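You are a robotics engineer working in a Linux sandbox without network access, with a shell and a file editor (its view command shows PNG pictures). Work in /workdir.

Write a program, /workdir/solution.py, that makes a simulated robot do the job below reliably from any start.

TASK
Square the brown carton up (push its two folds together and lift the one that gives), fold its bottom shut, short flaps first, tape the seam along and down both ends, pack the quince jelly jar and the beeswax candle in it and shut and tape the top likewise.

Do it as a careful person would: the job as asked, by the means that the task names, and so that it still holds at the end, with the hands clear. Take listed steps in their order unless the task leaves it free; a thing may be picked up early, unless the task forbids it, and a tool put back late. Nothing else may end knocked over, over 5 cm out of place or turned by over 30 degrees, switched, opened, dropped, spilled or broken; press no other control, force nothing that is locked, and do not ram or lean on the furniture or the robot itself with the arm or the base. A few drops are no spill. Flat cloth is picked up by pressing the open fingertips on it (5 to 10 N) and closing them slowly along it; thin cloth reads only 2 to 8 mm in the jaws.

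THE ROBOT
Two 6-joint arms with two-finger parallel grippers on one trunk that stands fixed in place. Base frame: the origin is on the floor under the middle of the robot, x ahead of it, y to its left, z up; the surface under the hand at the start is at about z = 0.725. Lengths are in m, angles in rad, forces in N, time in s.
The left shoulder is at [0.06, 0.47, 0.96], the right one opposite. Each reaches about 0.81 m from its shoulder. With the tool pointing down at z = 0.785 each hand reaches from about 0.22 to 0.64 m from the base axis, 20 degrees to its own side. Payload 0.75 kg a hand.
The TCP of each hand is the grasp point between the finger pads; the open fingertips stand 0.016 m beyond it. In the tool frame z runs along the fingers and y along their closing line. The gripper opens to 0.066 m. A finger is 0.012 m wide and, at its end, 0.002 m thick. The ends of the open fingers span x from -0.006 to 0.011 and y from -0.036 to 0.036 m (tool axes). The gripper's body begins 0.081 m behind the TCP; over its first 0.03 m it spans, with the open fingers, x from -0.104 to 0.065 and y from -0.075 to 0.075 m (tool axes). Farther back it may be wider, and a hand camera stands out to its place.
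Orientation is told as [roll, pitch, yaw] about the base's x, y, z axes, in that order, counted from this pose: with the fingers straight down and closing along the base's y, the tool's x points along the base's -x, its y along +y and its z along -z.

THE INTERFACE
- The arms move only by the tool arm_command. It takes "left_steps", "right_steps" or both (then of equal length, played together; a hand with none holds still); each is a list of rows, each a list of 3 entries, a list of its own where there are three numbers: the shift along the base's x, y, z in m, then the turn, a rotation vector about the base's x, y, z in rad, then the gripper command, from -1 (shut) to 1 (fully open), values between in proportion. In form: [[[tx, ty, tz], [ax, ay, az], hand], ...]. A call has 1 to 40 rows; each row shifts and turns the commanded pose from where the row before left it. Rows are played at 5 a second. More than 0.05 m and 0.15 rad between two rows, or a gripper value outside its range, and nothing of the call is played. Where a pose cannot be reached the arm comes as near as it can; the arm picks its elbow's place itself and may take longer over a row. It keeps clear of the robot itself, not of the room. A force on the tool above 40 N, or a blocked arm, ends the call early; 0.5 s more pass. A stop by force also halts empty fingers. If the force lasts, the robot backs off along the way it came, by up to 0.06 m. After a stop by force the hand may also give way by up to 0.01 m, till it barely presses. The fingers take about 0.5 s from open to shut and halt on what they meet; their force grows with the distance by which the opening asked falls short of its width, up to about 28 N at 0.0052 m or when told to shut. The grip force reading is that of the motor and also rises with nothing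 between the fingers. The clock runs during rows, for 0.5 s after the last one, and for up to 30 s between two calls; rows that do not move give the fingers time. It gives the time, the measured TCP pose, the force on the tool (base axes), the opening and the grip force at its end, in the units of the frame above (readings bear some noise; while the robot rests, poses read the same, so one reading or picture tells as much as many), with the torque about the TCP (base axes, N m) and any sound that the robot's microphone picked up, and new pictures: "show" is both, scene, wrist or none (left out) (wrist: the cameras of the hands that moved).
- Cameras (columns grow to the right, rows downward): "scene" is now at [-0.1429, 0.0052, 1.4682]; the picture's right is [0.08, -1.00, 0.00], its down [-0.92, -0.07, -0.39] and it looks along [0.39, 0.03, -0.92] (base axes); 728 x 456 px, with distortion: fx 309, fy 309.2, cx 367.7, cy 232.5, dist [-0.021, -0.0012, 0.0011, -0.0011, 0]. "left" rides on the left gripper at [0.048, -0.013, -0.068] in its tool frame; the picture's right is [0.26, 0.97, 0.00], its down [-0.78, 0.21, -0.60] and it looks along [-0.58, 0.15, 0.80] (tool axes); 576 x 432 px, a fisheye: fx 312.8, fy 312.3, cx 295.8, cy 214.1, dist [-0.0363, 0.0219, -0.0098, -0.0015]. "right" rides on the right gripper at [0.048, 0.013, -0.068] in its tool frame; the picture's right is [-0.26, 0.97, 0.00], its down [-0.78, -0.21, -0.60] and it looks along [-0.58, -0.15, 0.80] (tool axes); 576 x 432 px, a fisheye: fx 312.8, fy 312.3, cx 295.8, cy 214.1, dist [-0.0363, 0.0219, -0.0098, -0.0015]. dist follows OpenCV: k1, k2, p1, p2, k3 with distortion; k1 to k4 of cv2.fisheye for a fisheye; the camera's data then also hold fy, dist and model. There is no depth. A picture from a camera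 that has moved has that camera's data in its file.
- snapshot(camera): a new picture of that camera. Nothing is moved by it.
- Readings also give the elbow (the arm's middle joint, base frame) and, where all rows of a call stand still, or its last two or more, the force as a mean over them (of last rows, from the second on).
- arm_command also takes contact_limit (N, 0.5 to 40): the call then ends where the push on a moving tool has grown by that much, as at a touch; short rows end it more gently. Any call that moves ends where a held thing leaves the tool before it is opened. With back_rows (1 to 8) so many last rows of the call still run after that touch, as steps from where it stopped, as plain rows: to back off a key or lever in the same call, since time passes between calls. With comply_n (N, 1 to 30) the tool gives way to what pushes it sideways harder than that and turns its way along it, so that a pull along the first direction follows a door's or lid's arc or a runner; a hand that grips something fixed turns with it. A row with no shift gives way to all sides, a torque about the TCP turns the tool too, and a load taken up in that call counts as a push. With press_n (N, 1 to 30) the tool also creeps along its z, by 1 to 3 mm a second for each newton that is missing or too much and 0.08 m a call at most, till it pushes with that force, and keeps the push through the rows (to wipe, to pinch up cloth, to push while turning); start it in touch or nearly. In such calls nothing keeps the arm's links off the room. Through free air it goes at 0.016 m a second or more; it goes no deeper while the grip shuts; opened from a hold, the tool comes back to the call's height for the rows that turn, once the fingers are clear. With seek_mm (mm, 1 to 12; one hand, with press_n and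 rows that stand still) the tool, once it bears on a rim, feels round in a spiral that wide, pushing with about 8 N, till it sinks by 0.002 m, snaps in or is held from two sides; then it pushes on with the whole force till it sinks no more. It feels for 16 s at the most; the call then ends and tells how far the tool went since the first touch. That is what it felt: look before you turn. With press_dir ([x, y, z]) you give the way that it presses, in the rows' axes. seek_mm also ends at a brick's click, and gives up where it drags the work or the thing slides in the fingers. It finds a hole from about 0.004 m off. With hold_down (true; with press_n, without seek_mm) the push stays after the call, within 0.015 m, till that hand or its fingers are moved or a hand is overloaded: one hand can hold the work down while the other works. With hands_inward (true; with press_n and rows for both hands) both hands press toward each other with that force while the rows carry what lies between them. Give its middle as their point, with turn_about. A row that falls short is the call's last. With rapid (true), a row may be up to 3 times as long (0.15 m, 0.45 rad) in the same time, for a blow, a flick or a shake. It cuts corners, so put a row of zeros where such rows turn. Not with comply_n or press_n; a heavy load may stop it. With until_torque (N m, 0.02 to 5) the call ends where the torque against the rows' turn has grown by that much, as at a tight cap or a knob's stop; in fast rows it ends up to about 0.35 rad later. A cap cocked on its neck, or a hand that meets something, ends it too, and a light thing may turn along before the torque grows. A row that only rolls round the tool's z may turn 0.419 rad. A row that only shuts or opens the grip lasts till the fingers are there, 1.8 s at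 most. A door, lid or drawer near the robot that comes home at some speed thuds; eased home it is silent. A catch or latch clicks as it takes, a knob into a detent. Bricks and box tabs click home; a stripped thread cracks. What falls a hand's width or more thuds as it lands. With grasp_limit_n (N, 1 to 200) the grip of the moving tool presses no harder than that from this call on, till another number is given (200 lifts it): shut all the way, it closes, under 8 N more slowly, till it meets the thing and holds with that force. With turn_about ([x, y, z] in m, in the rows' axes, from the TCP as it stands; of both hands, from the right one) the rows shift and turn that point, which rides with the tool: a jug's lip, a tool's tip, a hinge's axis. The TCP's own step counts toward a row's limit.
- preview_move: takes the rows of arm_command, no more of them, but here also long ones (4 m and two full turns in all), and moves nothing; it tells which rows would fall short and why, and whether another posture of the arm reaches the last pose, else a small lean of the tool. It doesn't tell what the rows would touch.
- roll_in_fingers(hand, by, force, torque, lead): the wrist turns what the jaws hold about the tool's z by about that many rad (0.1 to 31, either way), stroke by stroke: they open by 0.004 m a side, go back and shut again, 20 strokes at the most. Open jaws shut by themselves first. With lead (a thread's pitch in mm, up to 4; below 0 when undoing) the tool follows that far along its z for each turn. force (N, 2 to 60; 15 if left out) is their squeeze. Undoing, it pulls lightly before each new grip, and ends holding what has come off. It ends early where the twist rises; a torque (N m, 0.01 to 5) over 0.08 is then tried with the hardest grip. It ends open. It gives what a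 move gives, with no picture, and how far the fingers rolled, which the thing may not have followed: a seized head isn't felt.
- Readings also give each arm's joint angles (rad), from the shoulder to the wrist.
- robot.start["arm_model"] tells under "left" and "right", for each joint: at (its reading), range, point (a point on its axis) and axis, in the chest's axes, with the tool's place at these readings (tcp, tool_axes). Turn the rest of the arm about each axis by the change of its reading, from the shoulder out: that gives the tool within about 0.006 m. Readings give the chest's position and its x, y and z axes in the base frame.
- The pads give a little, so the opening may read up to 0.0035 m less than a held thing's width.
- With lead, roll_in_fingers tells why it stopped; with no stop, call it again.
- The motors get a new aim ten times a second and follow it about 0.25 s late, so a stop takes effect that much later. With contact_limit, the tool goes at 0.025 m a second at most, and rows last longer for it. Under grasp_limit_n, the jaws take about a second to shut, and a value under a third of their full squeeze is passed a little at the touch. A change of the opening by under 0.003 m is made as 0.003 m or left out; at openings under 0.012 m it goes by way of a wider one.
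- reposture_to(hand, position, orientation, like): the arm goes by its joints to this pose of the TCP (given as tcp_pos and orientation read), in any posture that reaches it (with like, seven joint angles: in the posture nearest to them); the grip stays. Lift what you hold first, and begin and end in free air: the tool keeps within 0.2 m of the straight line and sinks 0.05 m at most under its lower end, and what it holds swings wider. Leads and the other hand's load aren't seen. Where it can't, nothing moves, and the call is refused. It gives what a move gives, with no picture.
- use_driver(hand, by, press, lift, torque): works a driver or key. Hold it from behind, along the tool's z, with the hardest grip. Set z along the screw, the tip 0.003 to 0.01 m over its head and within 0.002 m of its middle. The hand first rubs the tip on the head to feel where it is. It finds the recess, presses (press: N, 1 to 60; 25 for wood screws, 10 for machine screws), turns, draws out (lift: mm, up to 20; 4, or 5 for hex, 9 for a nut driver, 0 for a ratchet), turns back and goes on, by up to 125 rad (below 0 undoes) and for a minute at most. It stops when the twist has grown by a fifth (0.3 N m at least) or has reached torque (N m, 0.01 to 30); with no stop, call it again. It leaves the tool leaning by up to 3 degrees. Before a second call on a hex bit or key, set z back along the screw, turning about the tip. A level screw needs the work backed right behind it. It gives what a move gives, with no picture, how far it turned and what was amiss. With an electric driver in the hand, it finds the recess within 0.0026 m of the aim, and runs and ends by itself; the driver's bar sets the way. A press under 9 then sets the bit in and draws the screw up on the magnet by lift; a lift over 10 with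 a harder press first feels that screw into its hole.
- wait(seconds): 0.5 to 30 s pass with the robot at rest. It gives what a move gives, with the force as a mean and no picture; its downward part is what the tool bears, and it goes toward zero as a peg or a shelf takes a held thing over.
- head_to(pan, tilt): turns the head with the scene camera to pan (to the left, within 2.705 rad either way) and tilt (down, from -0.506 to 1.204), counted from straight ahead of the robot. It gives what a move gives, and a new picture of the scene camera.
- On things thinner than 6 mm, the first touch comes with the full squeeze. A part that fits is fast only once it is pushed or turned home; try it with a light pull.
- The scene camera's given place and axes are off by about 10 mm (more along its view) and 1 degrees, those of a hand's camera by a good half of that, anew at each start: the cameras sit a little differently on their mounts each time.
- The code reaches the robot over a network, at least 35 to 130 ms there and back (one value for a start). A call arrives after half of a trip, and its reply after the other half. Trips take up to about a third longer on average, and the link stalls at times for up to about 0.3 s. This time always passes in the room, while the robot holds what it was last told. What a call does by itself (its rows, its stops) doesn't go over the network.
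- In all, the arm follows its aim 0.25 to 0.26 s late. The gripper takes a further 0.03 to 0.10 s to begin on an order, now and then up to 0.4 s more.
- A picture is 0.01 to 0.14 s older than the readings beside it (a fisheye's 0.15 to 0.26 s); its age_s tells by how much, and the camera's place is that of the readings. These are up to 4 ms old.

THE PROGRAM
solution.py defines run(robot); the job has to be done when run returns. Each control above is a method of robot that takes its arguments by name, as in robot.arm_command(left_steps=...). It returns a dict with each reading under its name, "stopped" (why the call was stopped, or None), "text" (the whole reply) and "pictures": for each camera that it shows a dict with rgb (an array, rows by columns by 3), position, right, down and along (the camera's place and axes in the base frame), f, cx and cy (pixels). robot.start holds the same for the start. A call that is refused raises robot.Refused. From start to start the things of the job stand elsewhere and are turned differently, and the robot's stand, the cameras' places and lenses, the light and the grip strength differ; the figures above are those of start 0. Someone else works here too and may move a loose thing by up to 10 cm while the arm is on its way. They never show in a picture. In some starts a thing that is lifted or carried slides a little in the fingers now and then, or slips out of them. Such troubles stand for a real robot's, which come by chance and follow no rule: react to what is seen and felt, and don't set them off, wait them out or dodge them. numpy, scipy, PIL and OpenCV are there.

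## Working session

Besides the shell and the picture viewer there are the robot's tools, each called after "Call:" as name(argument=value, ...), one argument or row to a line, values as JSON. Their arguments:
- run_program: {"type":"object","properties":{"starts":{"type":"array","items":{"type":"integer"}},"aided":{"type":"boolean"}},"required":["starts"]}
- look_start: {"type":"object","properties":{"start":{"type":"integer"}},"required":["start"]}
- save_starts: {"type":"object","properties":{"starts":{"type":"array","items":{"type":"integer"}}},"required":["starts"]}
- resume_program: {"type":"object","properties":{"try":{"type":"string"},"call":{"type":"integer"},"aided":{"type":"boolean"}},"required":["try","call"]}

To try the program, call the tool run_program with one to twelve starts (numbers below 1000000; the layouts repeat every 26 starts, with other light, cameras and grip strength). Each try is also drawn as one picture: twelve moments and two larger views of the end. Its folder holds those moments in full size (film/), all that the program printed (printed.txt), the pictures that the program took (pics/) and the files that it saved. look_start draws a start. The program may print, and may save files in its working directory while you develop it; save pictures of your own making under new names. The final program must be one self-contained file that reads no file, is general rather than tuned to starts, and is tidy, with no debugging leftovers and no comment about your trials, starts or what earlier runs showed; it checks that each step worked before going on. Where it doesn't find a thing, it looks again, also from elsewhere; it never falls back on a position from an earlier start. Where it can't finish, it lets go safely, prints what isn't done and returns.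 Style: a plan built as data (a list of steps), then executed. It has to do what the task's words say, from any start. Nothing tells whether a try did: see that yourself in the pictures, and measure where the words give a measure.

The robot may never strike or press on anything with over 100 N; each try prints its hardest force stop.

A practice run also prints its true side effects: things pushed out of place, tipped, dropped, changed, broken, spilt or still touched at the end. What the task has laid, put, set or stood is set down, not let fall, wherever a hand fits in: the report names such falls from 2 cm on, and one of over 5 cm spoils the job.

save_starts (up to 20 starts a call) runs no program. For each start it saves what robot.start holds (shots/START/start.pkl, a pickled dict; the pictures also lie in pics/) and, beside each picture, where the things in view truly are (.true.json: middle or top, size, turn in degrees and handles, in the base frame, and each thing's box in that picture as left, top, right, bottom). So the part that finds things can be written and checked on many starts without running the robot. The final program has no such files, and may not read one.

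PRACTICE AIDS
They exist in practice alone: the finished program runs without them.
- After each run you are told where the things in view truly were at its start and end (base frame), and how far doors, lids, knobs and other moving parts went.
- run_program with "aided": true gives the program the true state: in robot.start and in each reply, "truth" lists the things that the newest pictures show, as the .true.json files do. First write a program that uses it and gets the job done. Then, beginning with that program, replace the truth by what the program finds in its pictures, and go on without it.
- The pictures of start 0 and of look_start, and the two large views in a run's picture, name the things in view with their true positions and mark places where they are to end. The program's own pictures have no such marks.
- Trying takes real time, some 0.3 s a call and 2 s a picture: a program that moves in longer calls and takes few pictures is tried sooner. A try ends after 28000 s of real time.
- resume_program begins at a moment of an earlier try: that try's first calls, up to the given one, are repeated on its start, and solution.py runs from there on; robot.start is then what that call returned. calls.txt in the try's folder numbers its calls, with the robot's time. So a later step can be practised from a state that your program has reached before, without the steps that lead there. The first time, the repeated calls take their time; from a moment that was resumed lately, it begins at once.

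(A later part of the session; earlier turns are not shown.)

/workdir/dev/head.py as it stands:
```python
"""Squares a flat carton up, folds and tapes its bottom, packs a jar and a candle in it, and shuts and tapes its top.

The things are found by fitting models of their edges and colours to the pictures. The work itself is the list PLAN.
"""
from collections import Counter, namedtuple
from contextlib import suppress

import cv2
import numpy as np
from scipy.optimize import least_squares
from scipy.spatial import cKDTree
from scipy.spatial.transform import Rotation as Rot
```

Call:
run_program(
  starts=[27,42,43,44,45,46,47,48,49,50],
  aided=true,
)

```text
start 27: the program ran to its end; ended at 1006 s after 616 calls; force stops 0; side effects: none; picture: runs/110_start27/film.png
truly, at the start (base frame, m): brown carton middle [0.388, 0.061, 0.727], turned -83.0 degrees; quince jelly jar middle [0.427, 0.333, 0.763], turned -81.0 degrees; brown carton inside top [0.344, 0.055, 0.793], turned -83.0 degrees; beeswax candle middle [0.338, 0.319, 0.76], turned 9.0 degrees; brown carton front bottom flap middle [0.305, 0.05, 0.727], turned to 0.0 degrees (shut 90.0, open 0.0); brown carton back bottom flap middle [0.322, -0.079, 0.735], turned to 0.0 degrees (shut 90.0, open 0.0); brown carton left bottom flap middle [0.304, 0.085, 0.733], turned to 0.0 degrees (shut 90.0, open 0.0); brown carton back wall middle [0.405, -0.068, 0.735], turned to 178.0 degrees (shut 90.0, open 0.0); brown carton left wall middle [0.384, 0.096, 0.733], turned to 2.0 degrees (shut 90.0, open 0.0); gift tray middle [0.383, 0.326, 0.732], turned -81.0 degrees; brown carton front top flap middle [0.471, 0.072, 0.727], turned to 0.0 degrees (shut 90.0, open 0.0); brown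 carton back top flap middle [0.488, -0.057, 0.735], turned to 0.0 degrees (shut 90.0, open 0.0); brown carton left top flap middle [0.463, 0.106, 0.733], turned to 0.0 degrees (shut 90.0, open 0.0); green tape gun middle [0.35, -0.374, 0.754], turned 2.0 degrees
truly, at the end (base frame, m): brown carton middle [0.463, -0.001, 0.777], turned -38.0 degrees; quince jelly jar middle [0.441, -0.019, 0.761], turned -26.0 degrees; beeswax candle middle [0.399, -0.069, 0.761], turned 58.0 degrees; green tape gun middle [0.351, -0.382, 0.754], turned 0.0 degrees; gift tray middle [0.383, 0.327, 0.732], turned -81.0 degrees; brown carton back wall middle [0.385, -0.11, 0.777], turned to 93.0 degrees (shut 90.0, open 0.0); brown carton back top flap middle [0.406, -0.084, 0.828], turned to 90.7 degrees (shut 90.0, open 0.0); brown carton right top flap middle [0.478, -0.1, 0.816], turned to 103.5 degrees (shut 90.0, open 0.0); brown carton right wall middle [0.504, -0.119, 0.777], turned to 87.0 degrees (shut 90.0, open 0.0); brown carton right bottom flap middle [0.477, -0.1, 0.737], turned to 100.5 degrees (shut 90.0, open 0.0); brown carton back bottom flap middle [0.406, -0.084, 0.727], turned to 90.0 degrees (shut 90.0, open 0.0); brown carton front top flap middle [0.442, -0.027, 0.828], turned to 90.7 degrees (shut 90.0, open 0.0); brown carton left top flap middle [0.37, -0.012, 0.817], turned to 102.6 degrees (shut 90.0, open 0.0)
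truly, parts that move: brown carton front bottom flap turns from 90 (shut) to 0 (open) degrees: 0 at the start, -1.5 to 91 on the way, 90 at the end; brown carton back bottom flap turns from 90 (shut) to 0 (open) degrees: 0 at the start, -1.5 to 91 on the way, 90 at the end; brown carton left bottom flap turns from 90 (shut) to 0 (open) degrees: 0 at the start, -2.6 to 172 on the way, 89.7 at the end; brown carton back wall turns from 90 (shut) to 0 (open) degrees: 178 at the start, 56.6 to 178 on the way, 93 at the end; brown carton left wall turns from 90 (shut) to 0 (open) degrees: 2 at the start, 2 to 123.4 on the way, 87 at the end; brown carton front top flap turns from 90 (shut) to 0 (open) degrees: 0 at the start, -7.8 to 90.7 on the way, 90.7 at the end; brown carton back top flap turns from 90 (shut) to 0 (open) degrees: 0 at the start, -1.8 to 90.9 on the way, 90.7 at the end; brown carton left top flap turns from 90 (shut) to 0 (open) degrees: 0 at the start, -4.8 to 172 on the way, 102.6 at the end
>> try 0.0015 0.007 68.0
Done.

start 42: the program ran to its end; ended at 1087 s after 657 calls; force stops 0; side effects: none; picture: runs/110_start42/film.png
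truly, at the start (base frame, m): brown carton middle [0.351, 0.006, 0.727], turned -62.0 degrees; quince jelly jar middle [0.433, 0.307, 0.763], turned -84.0 degrees; brown carton inside top [0.312, -0.014, 0.793], turned -62.0 degrees; beeswax candle middle [0.343, 0.298, 0.76], turned 6.0 degrees; brown carton back wall middle [0.411, -0.109, 0.735], turned to 178.0 degrees (shut 90.0, open 0.0); brown carton left wall middle [0.335, 0.037, 0.733], turned to 2.0 degrees (shut 90.0, open 0.0); brown carton front bottom flap middle [0.277, -0.032, 0.727], turned to 0.0 degrees (shut 90.0, open 0.0); brown carton back bottom flap middle [0.337, -0.148, 0.735], turned to 0.0 degrees (shut 90.0, open 0.0); brown carton left bottom flap middle [0.264, 0.0, 0.733], turned to 0.0 degrees (shut 90.0, open 0.0); brown carton front top flap middle [0.426, 0.045, 0.727], turned to 0.0 degrees (shut 90.0, open 0.0); brown carton back top flap middle [0.486, -0.07, 0.735], turned to 0.0 degrees (shut 90.0, open 0.0); brown carton left top flap middle [0.406, 0.074, 0.733], turned to 0.0 degrees (shut 90.0, open 0.0); gift tray middle [0.388, 0.303, 0.732], turned -84.0 degrees; green tape gun middle [0.366, -0.384, 0.754], turned 0.0 degrees; carton leaflet middle [0.736, 0.095, 0.858], turned -94.0 degrees
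truly, at the end (base frame, m): brown carton middle [0.47, 0.007, 0.777], turned -39.0 degrees; quince jelly jar middle [0.444, -0.014, 0.761], turned -34.0 degrees; beeswax candle middle [0.405, -0.06, 0.759], turned 60.0 degrees; green tape gun middle [0.364, -0.392, 0.754], turned -5.0 degrees; gift tray middle [0.388, 0.303, 0.732], turned -84.0 degrees; brown carton back wall middle [0.392, -0.102, 0.777], turned to 93.0 degrees (shut 90.0, open 0.0); brown carton back top flap middle [0.413, -0.076, 0.828], turned to 90.6 degrees (shut 90.0, open 0.0); brown carton right top flap middle [0.485, -0.092, 0.816], turned to 103.5 degrees (shut 90.0, open 0.0); brown carton right wall middle [0.511, -0.111, 0.777], turned to 87.0 degrees (shut 90.0, open 0.0); brown carton right bottom flap middle [0.484, -0.092, 0.737], turned to 100.9 degrees (shut 90.0, open 0.0); brown carton back bottom flap middle [0.413, -0.076, 0.727], turned to 90.2 degrees (shut 90.0, open 0.0); brown carton front top flap middle [0.449, -0.019, 0.828], turned to 90.8 degrees (shut 90.0, open 0.0)
truly, parts that move: brown carton back wall turns from 90 (shut) to 0 (open) degrees: 178 at the start, 54.2 to 178 on the way, 93 at the end; brown carton left wall turns from 90 (shut) to 0 (open) degrees: 2 at the start, 2 to 125.8 on the way, 87 at the end; brown carton front bottom flap turns from 90 (shut) to 0 (open) degrees: 0 at the start, -1.5 to 90.8 on the way, 90 at the end; brown carton back bottom flap turns from 90 (shut) to 0 (open) degrees: 0 at the start, -1.4 to 90.8 on the way, 90.2 at the end; brown carton left bottom flap turns from 90 (shut) to 0 (open) degrees: 0 at the start, -7 to 172 on the way, 100.4 at the end; brown carton front top flap turns from 90 (shut) to 0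 (open) degrees: 0 at the start, -8.2 to 90.8 on the way, 90.8 at the end; brown carton back top flap turns from 90 (shut) to 0 (open) degrees: 0 at the start, -2.6 to 90.9 on the way, 90.6 at the end; brown carton left top flap turns from 90 (shut) to 0 (open) degrees: 0 at the start, -7.8 to 172 on the way, 103.5 at the end
>> try 0.0015 0.007 69.0
Done.

start 43: the program ran to its end; ended at 1142 s after 690 calls; force stops 0; side effects: none; picture: runs/110_start43/film.png
truly, at the start (base frame, m): brown carton middle [0.369, 0.066, 0.727], turned -119.0 degrees; quince jelly jar middle [0.426, 0.313, 0.763], turned -103.0 degrees; brown carton inside top [0.33, 0.087, 0.793], turned -119.0 degrees; beeswax candle middle [0.338, 0.333, 0.76], turned -13.0 degrees; brown carton back wall middle [0.306, -0.048, 0.735], turned to 178.0 degrees (shut 90.0, open 0.0); brown carton left wall middle [0.386, 0.097, 0.733], turned to 2.0 degrees (shut 90.0, open 0.0); brown carton back top flap middle [0.38, -0.088, 0.735], turned to 0.0 degrees (shut 90.0, open 0.0); brown carton front top flap middle [0.442, 0.025, 0.727], turned to 0.0 degrees (shut 90.0, open 0.0); brown carton back bottom flap middle [0.233, -0.008, 0.735], turned to 0.0 degrees (shut 90.0, open 0.0); brown carton left top flap middle [0.456, 0.058, 0.733], turned to 0.0 degrees (shut 90.0, open 0.0); brown carton front bottom flap middle [0.295, 0.106, 0.727], turned to 0.0 degrees (shut 90.0, open 0.0); brown carton left bottom flap middle [0.316, 0.135, 0.733], turned to 0.0 degrees (shut 90.0, open 0.0); gift tray middle [0.382, 0.323, 0.732], turned -103.0 degrees; green tape gun middle [0.352, -0.296, 0.754], turned -18.0 degrees; carton leaflet middle [0.751, 0.087, 0.858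], turned -103.0 degrees
truly, at the end (base frame, m): brown carton middle [0.462, 0.004, 0.777], turned -37.0 degrees; quince jelly jar middle [0.438, -0.021, 0.762], turned -49.0 degrees; beeswax candle middle [0.404, -0.069, 0.759], turned 42.0 degrees; green tape gun middle [0.363, -0.308, 0.754], turned -17.0 degrees; gift tray middle [0.382, 0.323, 0.732], turned -103.0 degrees; brown carton back wall middle [0.387, -0.106, 0.777], turned to 93.0 degrees (shut 90.0, open 0.0); brown carton back top flap middle [0.407, -0.08, 0.828], turned to 90.6 degrees (shut 90.0, open 0.0); brown carton right top flap middle [0.479, -0.094, 0.817], turned to 103.1 degrees (shut 90.0, open 0.0); brown carton right wall middle [0.506, -0.113, 0.777], turned to 87.0 degrees (shut 90.0, open 0.0); brown carton right bottom flap middle [0.479, -0.094, 0.737], turned to 100.5 degrees (shut 90.0, open 0.0); brown carton back bottom flap middle [0.407, -0.08, 0.727], turned to 90.3 degrees (shut 90.0, open 0.0); brown carton front top flap middle [0.442, -0.022, 0.828], turned to 90.8 degrees (shut 90.0, open 0.0); brown carton left top flap middle [0.37, -0.008, 0.816], turned to 103.3 degrees (shut 90.0, open 0.0)
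truly, parts that move: brown carton back wall turns from 90 (shut) to 0 (open) degrees: 178 at the start, 54.4 to 178 on the way, 93 at the end; brown carton left wall turns from 90 (shut) to 0 (open) degrees: 2 at the start, 2 to 125.6 on the way, 87 at the end; brown carton back top flap turns from 90 (shut) to 0 (open) degrees: 0 at the start, -0.9 to 90.8 on the way, 90.6 at the end; brown carton front top flap turns from 90 (shut) to 0 (open) degrees: 0 at the start, -7.2 to 90.8 on the way, 90.8 at the end; brown carton back bottom flap turns from 90 (shut) to 0 (open) degrees: 0 at the start, -1.5 to 91 on the way, 90.3 at the end; brown carton left top flap turns from 90 (shut) to 0 (open) degrees: 0 at the start, -1 to 172 on the way, 103.3 at the end; brown carton front bottom flap turns from 90 (shut) to 0 (open) degrees: 0 at the start, -1.5 to 91 on the way, 90.2 at the end; brown carton left bottom flap turns from 90 (shut) to 0 (open) degrees: 0 at the start, 0 to 172 on the way, 100.5 at the end
>> try 0.0015 0.007 2.0
>> try 0.001 0.006 71.0
Done.

start 44: the program ran to its end; ended at 1215 s after 741 calls; force stops 1, the hardest at 50 N; side effects: none; picture: runs/110_start44/film.png
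truly, at the start (base frame, m): brown carton middle [0.412, 0.038, 0.727], turned -83.0 degrees; quince jelly jar middle [0.438, 0.327, 0.763], turned -57.0 degrees; brown carton inside top [0.367, 0.033, 0.793], turned -83.0 degrees; beeswax candle middle [0.362, 0.278, 0.76], turned 33.0 degrees; gift tray middle [0.4, 0.302, 0.732], turned -57.0 degrees; brown carton left wall middle [0.408, 0.073, 0.733], turned to 2.0 degrees (shut 90.0, open 0.0); brown carton left bottom flap middle [0.328, 0.064, 0.733], turned to 0.0 degrees (shut 90.0, open 0.0); brown carton left top flap middle [0.487, 0.082, 0.733], turned to 0.0 degrees (shut 90.0, open 0.0); brown carton back bottom flap middle [0.344, -0.1, 0.735], turned to 0.0 degrees (shut 90.0, open 0.0); brown carton front bottom flap middle [0.328, 0.029, 0.727], turned to 0.0 degrees (shut 90.0, open 0.0); brown carton front top flap middle [0.495, 0.048, 0.727], turned to 0.0 degrees (shut 90.0, open 0.0); brown carton back wall middle [0.427, -0.091, 0.735], turned to 178.0 degrees (shut 90.0, open 0.0); brown carton back top flap middle [0.51, -0.081, 0.735], turned to 0.0 degrees (shut 90.0, open 0.0); green tape gun middle [0.379, -0.355, 0.754], turned 23.0 degrees
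truly, at the end (base frame, m): brown carton middle [0.461, 0.006, 0.777], turned -34.0 degrees; quince jelly jar middle [0.446, -0.029, 0.762], turned -4.0 degrees; brown carton inside top [0.423, -0.049, 0.733], turned -34.0 degrees; beeswax candle middle [0.411, -0.077, 0.759], turned 88.0 degrees; green tape gun middle [0.378, -0.353, 0.754], turned 24.0 degrees; gift tray middle [0.4, 0.302, 0.732], turned -57.0 degrees; brown carton back wall middle [0.391, -0.108, 0.777], turned to 92.9 degrees (shut 90.0, open 0.0); brown carton back top flap middle [0.409, -0.081, 0.828], turned to 90.5 degrees (shut 90.0, open 0.0); brown carton right top flap middle [0.482, -0.091, 0.817], turned to 102.8 degrees (shut 90.0, open 0.0); brown carton right wall middle [0.51, -0.108, 0.777], turned to 87.1 degrees (shut 90.0, open 0.0); brown carton back bottom flap middle [0.409, -0.081, 0.727], turned to 90.3 degrees (shut 90.0, open 0.0); brown carton right bottom flap middle [0.482, -0.091, 0.737], turned to 100.7 degrees (shut 90.0, open 0.0); brown carton front top flap middle [0.442, -0.022, 0.828], turned to 90.9 degrees (shut 90.0, open 0.0); brown carton left top flap middle [0.368, -0.01, 0.814], turned to 107.7 degrees (shut 90.0, open 0.0)
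truly, parts that move: brown carton left wall turns from 90 (shut) to 0 (open) degrees: 2 at the start, 2 to 122.2 on the way, 87.1 at the end; brown carton left bottom flap turns from 90 (shut) to 0 (open) degrees: 0 at the start, -0.1 to 172 on the way, 100.8 at the end; brown carton left top flap turns from 90 (shut) to 0 (open) degrees: 0 at the start, -0.1 to 172 on the way, 107.7 at the end; brown carton back bottom flap turns from 90 (shut) to 0 (open) degrees: 0 at the start, 0 to 91.1 on the way, 90.3 at the end; brown carton front bottom flap turns from 90 (shut) to 0 (open) degrees: 0 at the start, 0 to 91.2 on the way, 90.1 at the end; brown carton front top flap turns from 90 (shut) to 0 (open) degrees: 0 at the start, -7.8 to 91 on the way, 90.9 at the end; brown carton back wall turns from 90 (shut) to 0 (open) degrees: 178 at the start, 57.8 to 178 on the way, 92.9 at the end; brown carton back top flap turns from 90 (shut) to 0 (open) degrees: 0 at the start, -3.2 to 90.8 on the way, 90.5 at the end
>> try 0.0015 0.007 68.0
Setback (fold the long bottom flaps): a long flap has sprung back too far
Setback (pack the beeswax candle): stopped in row 5 (left hand): the held thing left the tool; the commanded pose is now the measured one
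Done.

start 45: the program ran to its end; ended at 1116 s after 662 calls; force stops 0; side effects: none; picture: runs/110_start45/film.png
truly, at the start (base frame, m): brown carton middle [0.378, 0.035, 0.727], turned -110.0 degrees; quince jelly jar middle [0.422, 0.31, 0.763], turned -77.0 degrees; brown carton inside top [0.336, 0.05, 0.793], turned -110.0 degrees; beeswax candle middle [0.334, 0.29, 0.76], turned 13.0 degrees; brown carton back bottom flap middle [0.254, -0.058, 0.735], turned to 0.0 degrees (shut 90.0, open 0.0); brown carton back wall middle [0.332, -0.087, 0.735], turned to 178.0 degrees (shut 90.0, open 0.0); brown carton front bottom flap middle [0.299, 0.064, 0.727], turned to 0.0 degrees (shut 90.0, open 0.0); brown carton left bottom flap middle [0.315, 0.096, 0.733], turned to 0.0 degrees (shut 90.0, open 0.0); brown carton left wall middle [0.39, 0.068, 0.733], turned to 2.0 degrees (shut 90.0, open 0.0); brown carton back top flap middle [0.411, -0.116, 0.735], turned to 0.0 degrees (shut 90.0, open 0.0); brown carton front top flap middle [0.456, 0.006, 0.727], turned to 0.0 degrees (shut 90.0, open 0.0); brown carton left top flap middle [0.465, 0.04, 0.733], turned to 0.0 degrees (shut 90.0, open 0.0); gift tray middle [0.378, 0.3, 0.732], turned -77.0 degrees; green tape gun middle [0.388, -0.301, 0.754], turned 28.0 degrees
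truly, at the end (base frame, m): brown carton middle [0.465, 0.008, 0.777], turned -34.0 degrees; quince jelly jar middle [0.45, -0.022, 0.762], turned -19.0 degrees; beeswax candle middle [0.413, -0.075, 0.759], turned 66.0 degrees; green tape gun middle [0.385, -0.303, 0.754], turned 31.0 degrees; gift tray middle [0.378, 0.3, 0.732], turned -77.0 degrees; brown carton back wall middle [0.396, -0.107, 0.777], turned to 92.9 degrees (shut 90.0, open 0.0); brown carton back top flap middle [0.415, -0.079, 0.828], turned to 90.6 degrees (shut 90.0, open 0.0); brown carton right top flap middle [0.488, -0.089, 0.817], turned to 103.0 degrees (shut 90.0, open 0.0); brown carton right wall middle [0.515, -0.106, 0.777], turned to 87.1 degrees (shut 90.0, open 0.0); brown carton back bottom flap middle [0.415, -0.079, 0.727], turned to 90.3 degrees (shut 90.0, open 0.0); brown carton right bottom flap middle [0.487, -0.089, 0.737], turned to 100.4 degrees (shut 90.0, open 0.0); brown carton front top flap middle [0.447, -0.02, 0.828], turned to 90.8 degrees (shut 90.0, open 0.0); brown carton left top flap middle [0.373, -0.009, 0.815], turned to 106.2 degrees (shut 90.0, open 0.0)
truly, parts that move: brown carton back bottom flap turns from 90 (shut) to 0 (open) degrees: 0 at the start, -1.5 to 91.1 on the way, 90.3 at the end; brown carton back wall turns from 90 (shut) to 0 (open) degrees: 178 at the start, 56.7 to 178 on the way, 92.9 at the end; brown carton front bottom flap turns from 90 (shut) to 0 (open) degrees: 0 at the start, -1.5 to 91.1 on the way, 90.2 at the end; brown carton left bottom flap turns from 90 (shut) to 0 (open) degrees: 0 at the start, 0 to 172 on the way, 100.2 at the end; brown carton left wall turns from 90 (shut) to 0 (open) degrees: 2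 at the start, 2 to 123.3 on the way, 87.1 at the end; brown carton back top flap turns from 90 (shut) to 0 (open) degrees: 0 at the start, -1.7 to 90.9 on the way, 90.6 at the end; brown carton front top flap turns from 90 (shut) to 0 (open) degrees: 0 at the start, -7.5 to 90.9 on the way, 90.8 at the end; brown carton left top flap turns from 90 (shut) to 0 (open) degrees: 0 at the start, -1.3 to 172 on the way, 106.2 at the end
>> try 0.0015 0.007 74.0
Done.

start 46: the program ran to its end; ended at 1153 s after 677 calls; force stops 0; side effects: none; picture: runs/110_start46/film.png
truly, at the start (base frame, m): brown carton middle [0.363, 0.046, 0.727], turned -112.0 degrees; quince jelly jar middle [0.425, 0.285, 0.763], turned -107.0 degrees; brown carton inside top [0.321, 0.062, 0.793], turned -112.0 degrees; beeswax candle middle [0.338, 0.311, 0.76], turned -17.0 degrees; brown carton back bottom flap middle [0.237, -0.044, 0.735], turned to 0.0 degrees (shut 90.0, open 0.0); brown carton back wall middle [0.315, -0.075, 0.735], turned to 178.0 degrees (shut 90.0, open 0.0); brown carton front bottom flap middle [0.285, 0.077, 0.727], turned to 0.0 degrees (shut 90.0, open 0.0); brown carton left bottom flap middle [0.301, 0.108, 0.733], turned to 0.0 degrees (shut 90.0, open 0.0); brown carton left wall middle [0.376, 0.079, 0.733], turned to 2.0 degrees (shut 90.0, open 0.0); brown carton back top flap middle [0.393, -0.106, 0.735], turned to 0.0 degrees (shut 90.0, open 0.0); brown carton front top flap middle [0.441, 0.015, 0.727], turned to 0.0 degrees (shut 90.0, open 0.0); brown carton left top flap middle [0.45, 0.049, 0.733], turned to 0.0 degrees (shut 90.0, open 0.0); gift tray middle [0.381, 0.298, 0.732], turned -107.0 degrees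; green tape gun middle [0.367, -0.364, 0.754], turned -1.0 degrees
truly, at the end (base frame, m): brown carton middle [0.459, -0.001, 0.777], turned -35.0 degrees; quince jelly jar middle [0.443, -0.038, 0.762], turned -50.0 degrees; beeswax candle middle [0.412, -0.086, 0.759], turned 40.0 degrees; green tape gun middle [0.362, -0.365, 0.754], turned -3.0 degrees; gift tray middle [0.381, 0.298, 0.732], turned -107.0 degrees; brown carton back wall middle [0.389, -0.114, 0.777], turned to 92.9 degrees (shut 90.0, open 0.0); brown carton back top flap middle [0.407, -0.087, 0.828], turned to 90.6 degrees (shut 90.0, open 0.0); brown carton right top flap middle [0.48, -0.099, 0.817], turned to 103.1 degrees (shut 90.0, open 0.0); brown carton right wall middle [0.508, -0.116, 0.777], turned to 87.1 degrees (shut 90.0, open 0.0); brown carton back bottom flap middle [0.407, -0.087, 0.727], turned to 90.4 degrees (shut 90.0, open 0.0); brown carton right bottom flap middle [0.48, -0.099, 0.737], turned to 101.1 degrees (shut 90.0, open 0.0); brown carton front top flap middle [0.441, -0.028, 0.828], turned to 90.9 degrees (shut 90.0, open 0.0); brown carton left top flap middle [0.367, -0.017, 0.814], turned to 107.2 degrees (shut 90.0, open 0.0)
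truly, parts that move: brown carton back bottom flap turns from 90 (shut) to 0 (open) degrees: 0 at the start, 0 to 91.2 on the way, 90.4 at the end; brown carton back wall turns from 90 (shut) to 0 (open) degrees: 178 at the start, 57 to 178 on the way, 92.9 at the end; brown carton front bottom flap turns from 90 (shut) to 0 (open) degrees: 0 at the start, 0 to 91.2 on the way, 90.2 at the end; brown carton left bottom flap turns from 90 (shut) to 0 (open) degrees: 0 at the start, 0 to 172 on the way, 101.2 at the end; brown carton left wall turns from 90 (shut) to 0 (open) degrees: 2 at the start, 2 to 123 on the way, 87.1 at the end; brown carton back top flap turns from 90 (shut) to 0 (open) degrees: 0 at the start, -1.1 to 90.8 on the way, 90.6 at the end; brown carton front top flap turns from 90 (shut) to 0 (open) degrees: 0 at the start, -8.3 to 91 on the way, 90.9 at the end; brown carton left top flap turns from 90 (shut) to 0 (open) degrees: 0 at the start, 0 to 172 on the way, 107.2 at the end
>> try 0.0015 0.007 69.0
Done.

start 47: the program ran to its end; ended at 1191 s after 707 calls; force stops 1, the hardest at 43 N; side effects: none; picture: runs/110_start47/film.png
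truly, at the start (base frame, m): brown carton middle [0.367, 0.03, 0.727], turned -122.0 degrees; quince jelly jar middle [0.422, 0.282, 0.763], turned -94.0 degrees; brown carton inside top [0.33, 0.053, 0.793], turned -122.0 degrees; beeswax candle middle [0.332, 0.288, 0.76], turned -4.0 degrees; brown carton back wall middle [0.298, -0.08, 0.735], turned to 178.0 degrees (shut 90.0, open 0.0); brown carton back top flap middle [0.369, -0.125, 0.735], turned to 0.0 degrees (shut 90.0, open 0.0); brown carton left wall middle [0.386, 0.059, 0.733], turned to 2.0 degrees (shut 90.0, open 0.0); brown carton front top flap middle [0.438, -0.015, 0.727], turned to 0.0 degrees (shut 90.0, open 0.0); brown carton left top flap middle [0.454, 0.017, 0.733], turned to 0.0 degrees (shut 90.0, open 0.0); brown carton back bottom flap middle [0.227, -0.035, 0.735], turned to 0.0 degrees (shut 90.0, open 0.0); brown carton front bottom flap middle [0.297, 0.074, 0.727], turned to 0.0 degrees (shut 90.0, open 0.0); brown carton left bottom flap middle [0.319, 0.102, 0.733], turned to 0.0 degrees (shut 90.0, open 0.0); gift tray middle [0.377, 0.285, 0.732], turned -94.0 degrees; green tape gun middle [0.353, -0.284, 0.754], turned -17.0 degrees; carton leaflet middle [0.745, -0.01, 0.858], turned -101.0 degrees
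truly, at the end (base frame, m): brown carton middle [0.465, 0.003, 0.777], turned -39.0 degrees; quince jelly jar middle [0.443, -0.027, 0.762], turned -39.0 degrees; brown carton inside top [0.423, -0.049, 0.733], turned -39.0 degrees; beeswax candle middle [0.409, -0.072, 0.759], turned 50.0 degrees; green tape gun middle [0.345, -0.306, 0.754], turned -23.0 degrees; gift tray middle [0.377, 0.285, 0.732], turned -94.0 degrees; brown carton back wall middle [0.387, -0.105, 0.777], turned to 93.0 degrees (shut 90.0, open 0.0); brown carton back top flap middle [0.407, -0.079, 0.828], turned to 90.6 degrees (shut 90.0, open 0.0); brown carton right top flap middle [0.479, -0.095, 0.817], turned to 103.1 degrees (shut 90.0, open 0.0); brown carton right wall middle [0.505, -0.114, 0.777], turned to 87.0 degrees (shut 90.0, open 0.0); brown carton right bottom flap middle [0.479, -0.095, 0.737], turned to 100.3 degrees (shut 90.0, open 0.0); brown carton back bottom flap middle [0.407, -0.079, 0.727], turned to 90.3 degrees (shut 90.0, open 0.0); brown carton front top flap middle [0.444, -0.023, 0.828], turned to 90.8 degrees (shut 90.0, open 0.0); brown carton left top flap middle [0.372, -0.006, 0.816], turned to 103.4 degrees (shut 90.0, open 0.0)
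truly, parts that move: brown carton back wall turns from 90 (shut) to 0 (open) degrees: 178 at the start, 57.7 to 178 on the way, 93 at the end; brown carton back top flap turns from 90 (shut) to 0 (open) degrees: 0 at the start, -0.6 to 90.9 on the way, 90.6 at the end; brown carton left wall turns from 90 (shut) to 0 (open) degrees: 2 at the start, 2 to 122.2 on the way, 87 at the end; brown carton front top flap turns from 90 (shut) to 0 (open) degrees: 0 at the start, -7.7 to 90.8 on the way, 90.8 at the end; brown carton left top flap turns from 90 (shut) to 0 (open) degrees: 0 at the start, -0.1 to 172 on the way, 103.4 at the end; brown carton back bottom flap turns from 90 (shut) to 0 (open) degrees: 0 at the start, -1.5 to 91.1 on the way, 90.3 at the end; brown carton front bottom flap turns from 90 (shut) to 0 (open) degrees: 0 at the start, -1.5 to 91.1 on the way, 90.2 at the end; brown carton left bottom flap turns from 90 (shut) to 0 (open) degrees: 0 at the start, 0 to 172 on the way, 100.5 at the end
>> try 0.0015 0.007 4.0
Setback (square the carton up): stopped in row 1 (right hand): the force on the tool passed its limit at 43 N (the readings are from after the stop); the comman
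>> try 0.0015 0.007 67.0
Done.

start 48: the program ran to its end; ended at 1080 s after 649 calls; force stops 0; side effects: none; picture: runs/110_start48/film.png
truly, at the start (base frame, m): brown carton middle [0.356, 0.07, 0.727], turned -69.0 degrees; quince jelly jar middle [0.429, 0.315, 0.763], turned -89.0 degrees; brown carton inside top [0.315, 0.054, 0.793], turned -69.0 degrees; beeswax candle middle [0.339, 0.314, 0.76], turned 1.0 degrees; gift tray middle [0.384, 0.315, 0.732], turned -89.0 degrees; brown carton back bottom flap middle [0.324, -0.081, 0.735], turned to 0.0 degrees (shut 90.0, open 0.0); brown carton front bottom flap middle [0.278, 0.04, 0.727], turned to 0.0 degrees (shut 90.0, open 0.0); brown carton left bottom flap middle [0.269, 0.074, 0.733], turned to 0.0 degrees (shut 90.0, open 0.0); brown carton back wall middle [0.403, -0.051, 0.735], turned to 178.0 degrees (shut 90.0, open 0.0); brown carton left wall middle [0.344, 0.103, 0.733], turned to 2.0 degrees (shut 90.0, open 0.0); brown carton left top flap middle [0.418, 0.131, 0.733], turned to 0.0 degrees (shut 90.0, open 0.0); brown carton back top flap middle [0.481, -0.021, 0.735], turned to 0.0 degrees (shut 90.0, open 0.0); brown carton front top flap middle [0.435, 0.1, 0.727], turned to 0.0 degrees (shut 90.0, open 0.0); green tape gun middle [0.378, -0.259, 0.754], turned -9.0 degrees
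truly, at the end (base frame, m): brown carton middle [0.469, 0.012, 0.777], turned -36.0 degrees; quince jelly jar middle [0.444, -0.029, 0.762], turned -36.0 degrees; beeswax candle middle [0.411, -0.073, 0.759], turned 56.0 degrees; green tape gun middle [0.377, -0.267, 0.754], turned -9.0 degrees; gift tray middle [0.384, 0.314, 0.732], turned -89.0 degrees; brown carton back wall middle [0.395, -0.1, 0.777], turned to 93.0 degrees (shut 90.0, open 0.0); brown carton back top flap middle [0.415, -0.073, 0.828], turned to 90.5 degrees (shut 90.0, open 0.0); brown carton right top flap middle [0.487, -0.086, 0.817], turned to 102.6 degrees (shut 90.0, open 0.0); brown carton right wall middle [0.514, -0.104, 0.777], turned to 87.0 degrees (shut 90.0, open 0.0); brown carton back bottom flap middle [0.415, -0.073, 0.727], turned to 90.1 degrees (shut 90.0, open 0.0); brown carton right bottom flap middle [0.487, -0.086, 0.737], turned to 100.2 degrees (shut 90.0, open 0.0); brown carton front top flap middle [0.449, -0.015, 0.828], turned to 90.8 degrees (shut 90.0, open 0.0)
truly, parts that move: brown carton back bottom flap turns from 90 (shut) to 0 (open) degrees: 0 at the start, -1.4 to 91 on the way, 90.1 at the end; brown carton front bottom flap turns from 90 (shut) to 0 (open) degrees: 0 at the start, -1.5 to 91 on the way, 90.1 at the end; brown carton left bottom flap turns from 90 (shut) to 0 (open) degrees: 0 at the start, 0 to 172 on the way, 100.2 at the end; brown carton back wall turns from 90 (shut) to 0 (open) degrees: 178 at the start, 57 to 178 on the way, 93 at the end; brown carton left wall turns from 90 (shut) to 0 (open) degrees: 2 at the start, 2 to 123 on the way, 87 at the end; brown carton left top flap turns from 90 (shut) to 0 (open) degrees: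 0 at the start, 0 to 172 on the way, 104.7 at the end; brown carton back top flap turns from 90 (shut) to 0 (open) degrees: 0 at the start, -0.9 to 90.8 on the way, 90.5 at the end; brown carton front top flap turns from 90 (shut) to 0 (open) degrees: 0 at the start, -9.3 to 90.8 on the way, 90.8 at the end
>> try 0.0015 0.007 70.0
Done.

start 49: the program ran to its end; ended at 1087 s after 673 calls; force stops 1, the hardest at 53 N; side effects: none; picture: runs/110_start49/film.png
truly, at the start (base frame, m): brown carton middle [0.409, 0.008, 0.727], turned -76.0 degrees; quince jelly jar middle [0.423, 0.312, 0.763], turned -86.0 degrees; brown carton inside top [0.365, -0.003, 0.793], turned -76.0 degrees; beeswax candle middle [0.334, 0.307, 0.76], turned 4.0 degrees; brown carton left bottom flap middle [0.322, 0.023, 0.733], turned to 0.0 degrees (shut 90.0, open 0.0); brown carton front bottom flap middle [0.327, -0.012, 0.727], turned to 0.0 degrees (shut 90.0, open 0.0); gift tray middle [0.379, 0.309, 0.732], turned -86.0 degrees; brown carton left wall middle [0.4, 0.042, 0.733], turned to 2.0 degrees (shut 90.0, open 0.0); brown carton back bottom flap middle [0.359, -0.138, 0.735], turned to 0.0 degrees (shut 90.0, open 0.0); brown carton back wall middle [0.44, -0.118, 0.735], turned to 178.0 degrees (shut 90.0, open 0.0); brown carton left top flap middle [0.478, 0.061, 0.733], turned to 0.0 degrees (shut 90.0, open 0.0); brown carton front top flap middle [0.49, 0.028, 0.727], turned to 0.0 degrees (shut 90.0, open 0.0); brown carton back top flap middle [0.521, -0.098, 0.735], turned to 0.0 degrees (shut 90.0, open 0.0); green tape gun middle [0.349, -0.36, 0.754], turned 2.0 degrees; carton leaflet middle [0.746, 0.001, 0.858],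 turned -93.0 degrees
truly, at the end (base frame, m): brown carton middle [0.466, 0.004, 0.777], turned -37.0 degrees; quince jelly jar middle [0.444, -0.026, 0.762], turned -28.0 degrees; beeswax candle middle [0.407, -0.071, 0.759], turned 61.0 degrees; green tape gun middle [0.351, -0.368, 0.754], turned 3.0 degrees; gift tray middle [0.379, 0.31, 0.732], turned -86.0 degrees; brown carton back wall middle [0.39, -0.106, 0.777], turned to 93.0 degrees (shut 90.0, open 0.0); brown carton back top flap middle [0.41, -0.08, 0.828], turned to 90.6 degrees (shut 90.0, open 0.0); brown carton right top flap middle [0.483, -0.095, 0.817], turned to 103.1 degrees (shut 90.0, open 0.0); brown carton right wall middle [0.509, -0.113, 0.777], turned to 87.0 degrees (shut 90.0, open 0.0); brown carton right bottom flap middle [0.482, -0.094, 0.737], turned to 100.9 degrees (shut 90.0, open 0.0); brown carton back bottom flap middle [0.41, -0.08, 0.727], turned to 90.3 degrees (shut 90.0, open 0.0); brown carton front top flap middle [0.446, -0.023, 0.828], turned to 90.8 degrees (shut 90.0, open 0.0); brown carton left top flap middle [0.373, -0.008, 0.816], turned to 103.3 degrees (shut 90.0, open 0.0)
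truly, parts that move: brown carton left bottom flap turns from 90 (shut) to 0 (open) degrees: 0 at the start, -0.7 to 172 on the way, 100.7 at the end; brown carton front bottom flap turns from 90 (shut) to 0 (open) degrees: 0 at the start, -1.5 to 91.1 on the way, 90.2 at the end; brown carton left wall turns from 90 (shut) to 0 (open) degrees: 2 at the start, 2 to 123.1 on the way, 87 at the end; brown carton back bottom flap turns from 90 (shut) to 0 (open) degrees: 0 at the start, -1.5 to 91.1 on the way, 90.3 at the end; brown carton back wall turns from 90 (shut) to 0 (open) degrees: 178 at the start, 56.9 to 178 on the way, 93 at the end; brown carton left top flap turns from 90 (shut) to 0 (open) degrees: 0 at the start, -1.3 to 172 on the way, 103.3 at the end; brown carton front top flap turns from 90 (shut) to 0 (open) degrees: 0 at the start, -7.5 to 90.8 on the way, 90.8 at the end; brown carton back top flap turns from 90 (shut) to 0 (open) degrees: 0 at the start, -2.2 to 90.8 on the way, 90.6 at the end
>> try 0.0015 0.007 67.0
Setback (pack the quince jelly jar): stopped in row 5 (left hand): the held thing left the tool; the commanded pose is now the measured one
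Done.

start 50: the program ran to its end; ended at 1254 s after 737 calls; force stops 0; side effects: none; picture: runs/110_start50/film.png
truly, at the start (base frame, m): brown carton middle [0.412, 0.059, 0.727], turned -85.0 degrees; quince jelly jar middle [0.439, 0.315, 0.763], turned -80.0 degrees; brown carton inside top [0.368, 0.055, 0.793], turned -85.0 degrees; beeswax candle middle [0.351, 0.299, 0.76], turned 10.0 degrees; brown carton back bottom flap middle [0.34, -0.078, 0.735], turned to 0.0 degrees (shut 90.0, open 0.0); brown carton front bottom flap middle [0.329, 0.052, 0.727], turned to 0.0 degrees (shut 90.0, open 0.0); brown carton left bottom flap middle [0.33, 0.087, 0.733], turned to 0.0 degrees (shut 90.0, open 0.0); brown carton back wall middle [0.424, -0.07, 0.735], turned to 178.0 degrees (shut 90.0, open 0.0); brown carton left wall middle [0.409, 0.094, 0.733], turned to 2.0 degrees (shut 90.0, open 0.0); gift tray middle [0.395, 0.307, 0.732], turned -80.0 degrees; brown carton back top flap middle [0.507, -0.063, 0.735], turned to 0.0 degrees (shut 90.0, open 0.0); brown carton front top flap middle [0.496, 0.066, 0.727], turned to 0.0 degrees (shut 90.0, open 0.0); brown carton left top flap middle [0.489, 0.101, 0.733], turned to 0.0 degrees (shut 90.0, open 0.0); green tape gun middle [0.354, -0.287, 0.754], turned -13.0 degrees
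truly, at the end (base frame, m): brown carton middle [0.455, -0.006, 0.777], turned -37.0 degrees; quince jelly jar middle [0.438, -0.034, 0.762], turned -28.0 degrees; beeswax candle middle [0.407, -0.077, 0.759], turned 86.0 degrees; green tape gun middle [0.358, -0.299, 0.754], turned -12.0 degrees; gift tray middle [0.395, 0.311, 0.732], turned -82.0 degrees; brown carton back wall middle [0.381, -0.117, 0.777], turned to 93.0 degrees (shut 90.0, open 0.0); brown carton back top flap middle [0.401, -0.09, 0.828], turned to 90.6 degrees (shut 90.0, open 0.0); brown carton right top flap middle [0.473, -0.104, 0.817], turned to 103.2 degrees (shut 90.0, open 0.0); brown carton right wall middle [0.5, -0.122, 0.777], turned to 87.0 degrees (shut 90.0, open 0.0); brown carton right bottom flap middle [0.473, -0.104, 0.737], turned to 101.1 degrees (shut 90.0, open 0.0); brown carton back bottom flap middle [0.401, -0.09, 0.727], turned to 90.4 degrees (shut 90.0, open 0.0); brown carton front top flap middle [0.436, -0.032, 0.828], turned to 90.8 degrees (shut 90.0, open 0.0); brown carton left top flap middle [0.363, -0.019, 0.816], turned to 103.5 degrees (shut 90.0, open 0.0)
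truly, parts that move: brown carton back bottom flap turns from 90 (shut) to 0 (open) degrees: 0 at the start, -1.5 to 91.2 on the way, 90.4 at the end; brown carton front bottom flap turns from 90 (shut) to 0 (open) degrees: 0 at the start, -1.5 to 91.2 on the way, 90.3 at the end; brown carton left bottom flap turns from 90 (shut) to 0 (open) degrees: 0 at the start, -0.5 to 172 on the way, 100.8 at the end; brown carton back wall turns from 90 (shut) to 0 (open) degrees: 178 at the start, 59.3 to 178 on the way, 93 at the end; brown carton left wall turns from 90 (shut) to 0 (open) degrees: 2 at the start, 2 to 120.7 on the way, 87 at the end; brown carton back top flap turns from 90 (shut) to 0 (open) degrees: 0 at the start, -1.5 to 90.8 on the way, 90.6 at the end; brown carton front top flap turns from 90 (shut) to 0 (open) degrees: 0 at the start, -8.3 to 90.8 on the way, 90.8 at the end; brown carton left top flap turns from 90 (shut) to 0 (open) degrees: 0 at the start, 0 to 172 on the way, 103.5 at the end
>> try 0.0015 0.007 65.0
Setback (take the tape gun): stopped in row 6 (right hand): the held thing left the tool; the commanded pose is now the measured one
Done.
```

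```bash
cd /workdir/dev; ls; cat mk.sh; wc -l head.py kin.py arms.py model.py eye*.py job*.py; ls ../runs | tail -15
```

```text
arms.py
calls.py
cam.py
camdelta.pkl
camfit.pkl
camobs.pkl
data.py
dbg.py
dbg2.py
drop.py
ed.py
exp_cal.py
eye1.py
eye2.py
eye3.py
eye4.py
fric.py
full.py
geo.py
head.py
job1.py
job2.py
job3.py
job4.py
job5.py
job6.py
kin.py
kin_old.py
lg.py
logwrap.py
mk.sh
mock.py
mocked.py
model.py
mont.py
old
ord.py
p.sh
r1.py
res.py
rips.py
sm.sh
sq.py
stiff.py
sweep.py
t10.py
t11.py
t12.py
t13.py
t14.py
t15.py
t16.py
t20.py
t21.py
t22.py
t23.py
t24.py
t25.py
t26.py
t27.py
t28.py
t30.py
t31.py
t32.py
t33.py
t34.py
t35.py
t36.py
t37.sh
t38.py
t39.py
t40.py
t41.py
t42.py
t43.py
t44.py
t45.py
t50.py
t51.py
t52.py
t53.py
t54.py
t55.py
t56.py
t57.py
t58.py
t59.py
t60.py
t61.py
t62.py
t63.py
t64.py
t_job3.py
tc.py
truth.py
tt.py
vh.py
#!/bin/bash
# [OPT='{"stop":3}'] ./mk.sh [ord.py] [mock] [final]
cd /workdir/dev; pre=""; eye=eye4.py; out=../solution.py
for a in "$@"; do case $a in mock) eye=truth.py; out=/workdir/dev/mocked.py;; final) final=1;; *) pre="$pre $a";; esac; done
if [ -n "$final" ]; then cat head.py kin.py arms.py model.py eye1.py eye2.py eye3.py eye4.py job[1-6].py | grep -v '#D$' > $out; exit; fi
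(cat head.py $pre; echo "OPT = ${OPT:-dict()}"; cat kin.py arms.py dbg.py model.py eye1.py eye2.py eye3.py $eye dbg2.py job[1-6].py logwrap.py) > $out
   13 head.py
   79 kin.py
  224 arms.py
   80 model.py
   86 eye1.py
  165 eye2.py
  162 eye3.py
   93 eye4.py
  103 job1.py
  234 job2.py
   82 job3.py
  306 job4.py
  182 job5.py
   61 job6.py
 1870 total
105_start41
106_start28
107_start28
108_start28
109_start30
110_start27
110_start42
110_start43
110_start44
110_start45
110_start46
110_start47
110_start48
110_start49
110_start50
```

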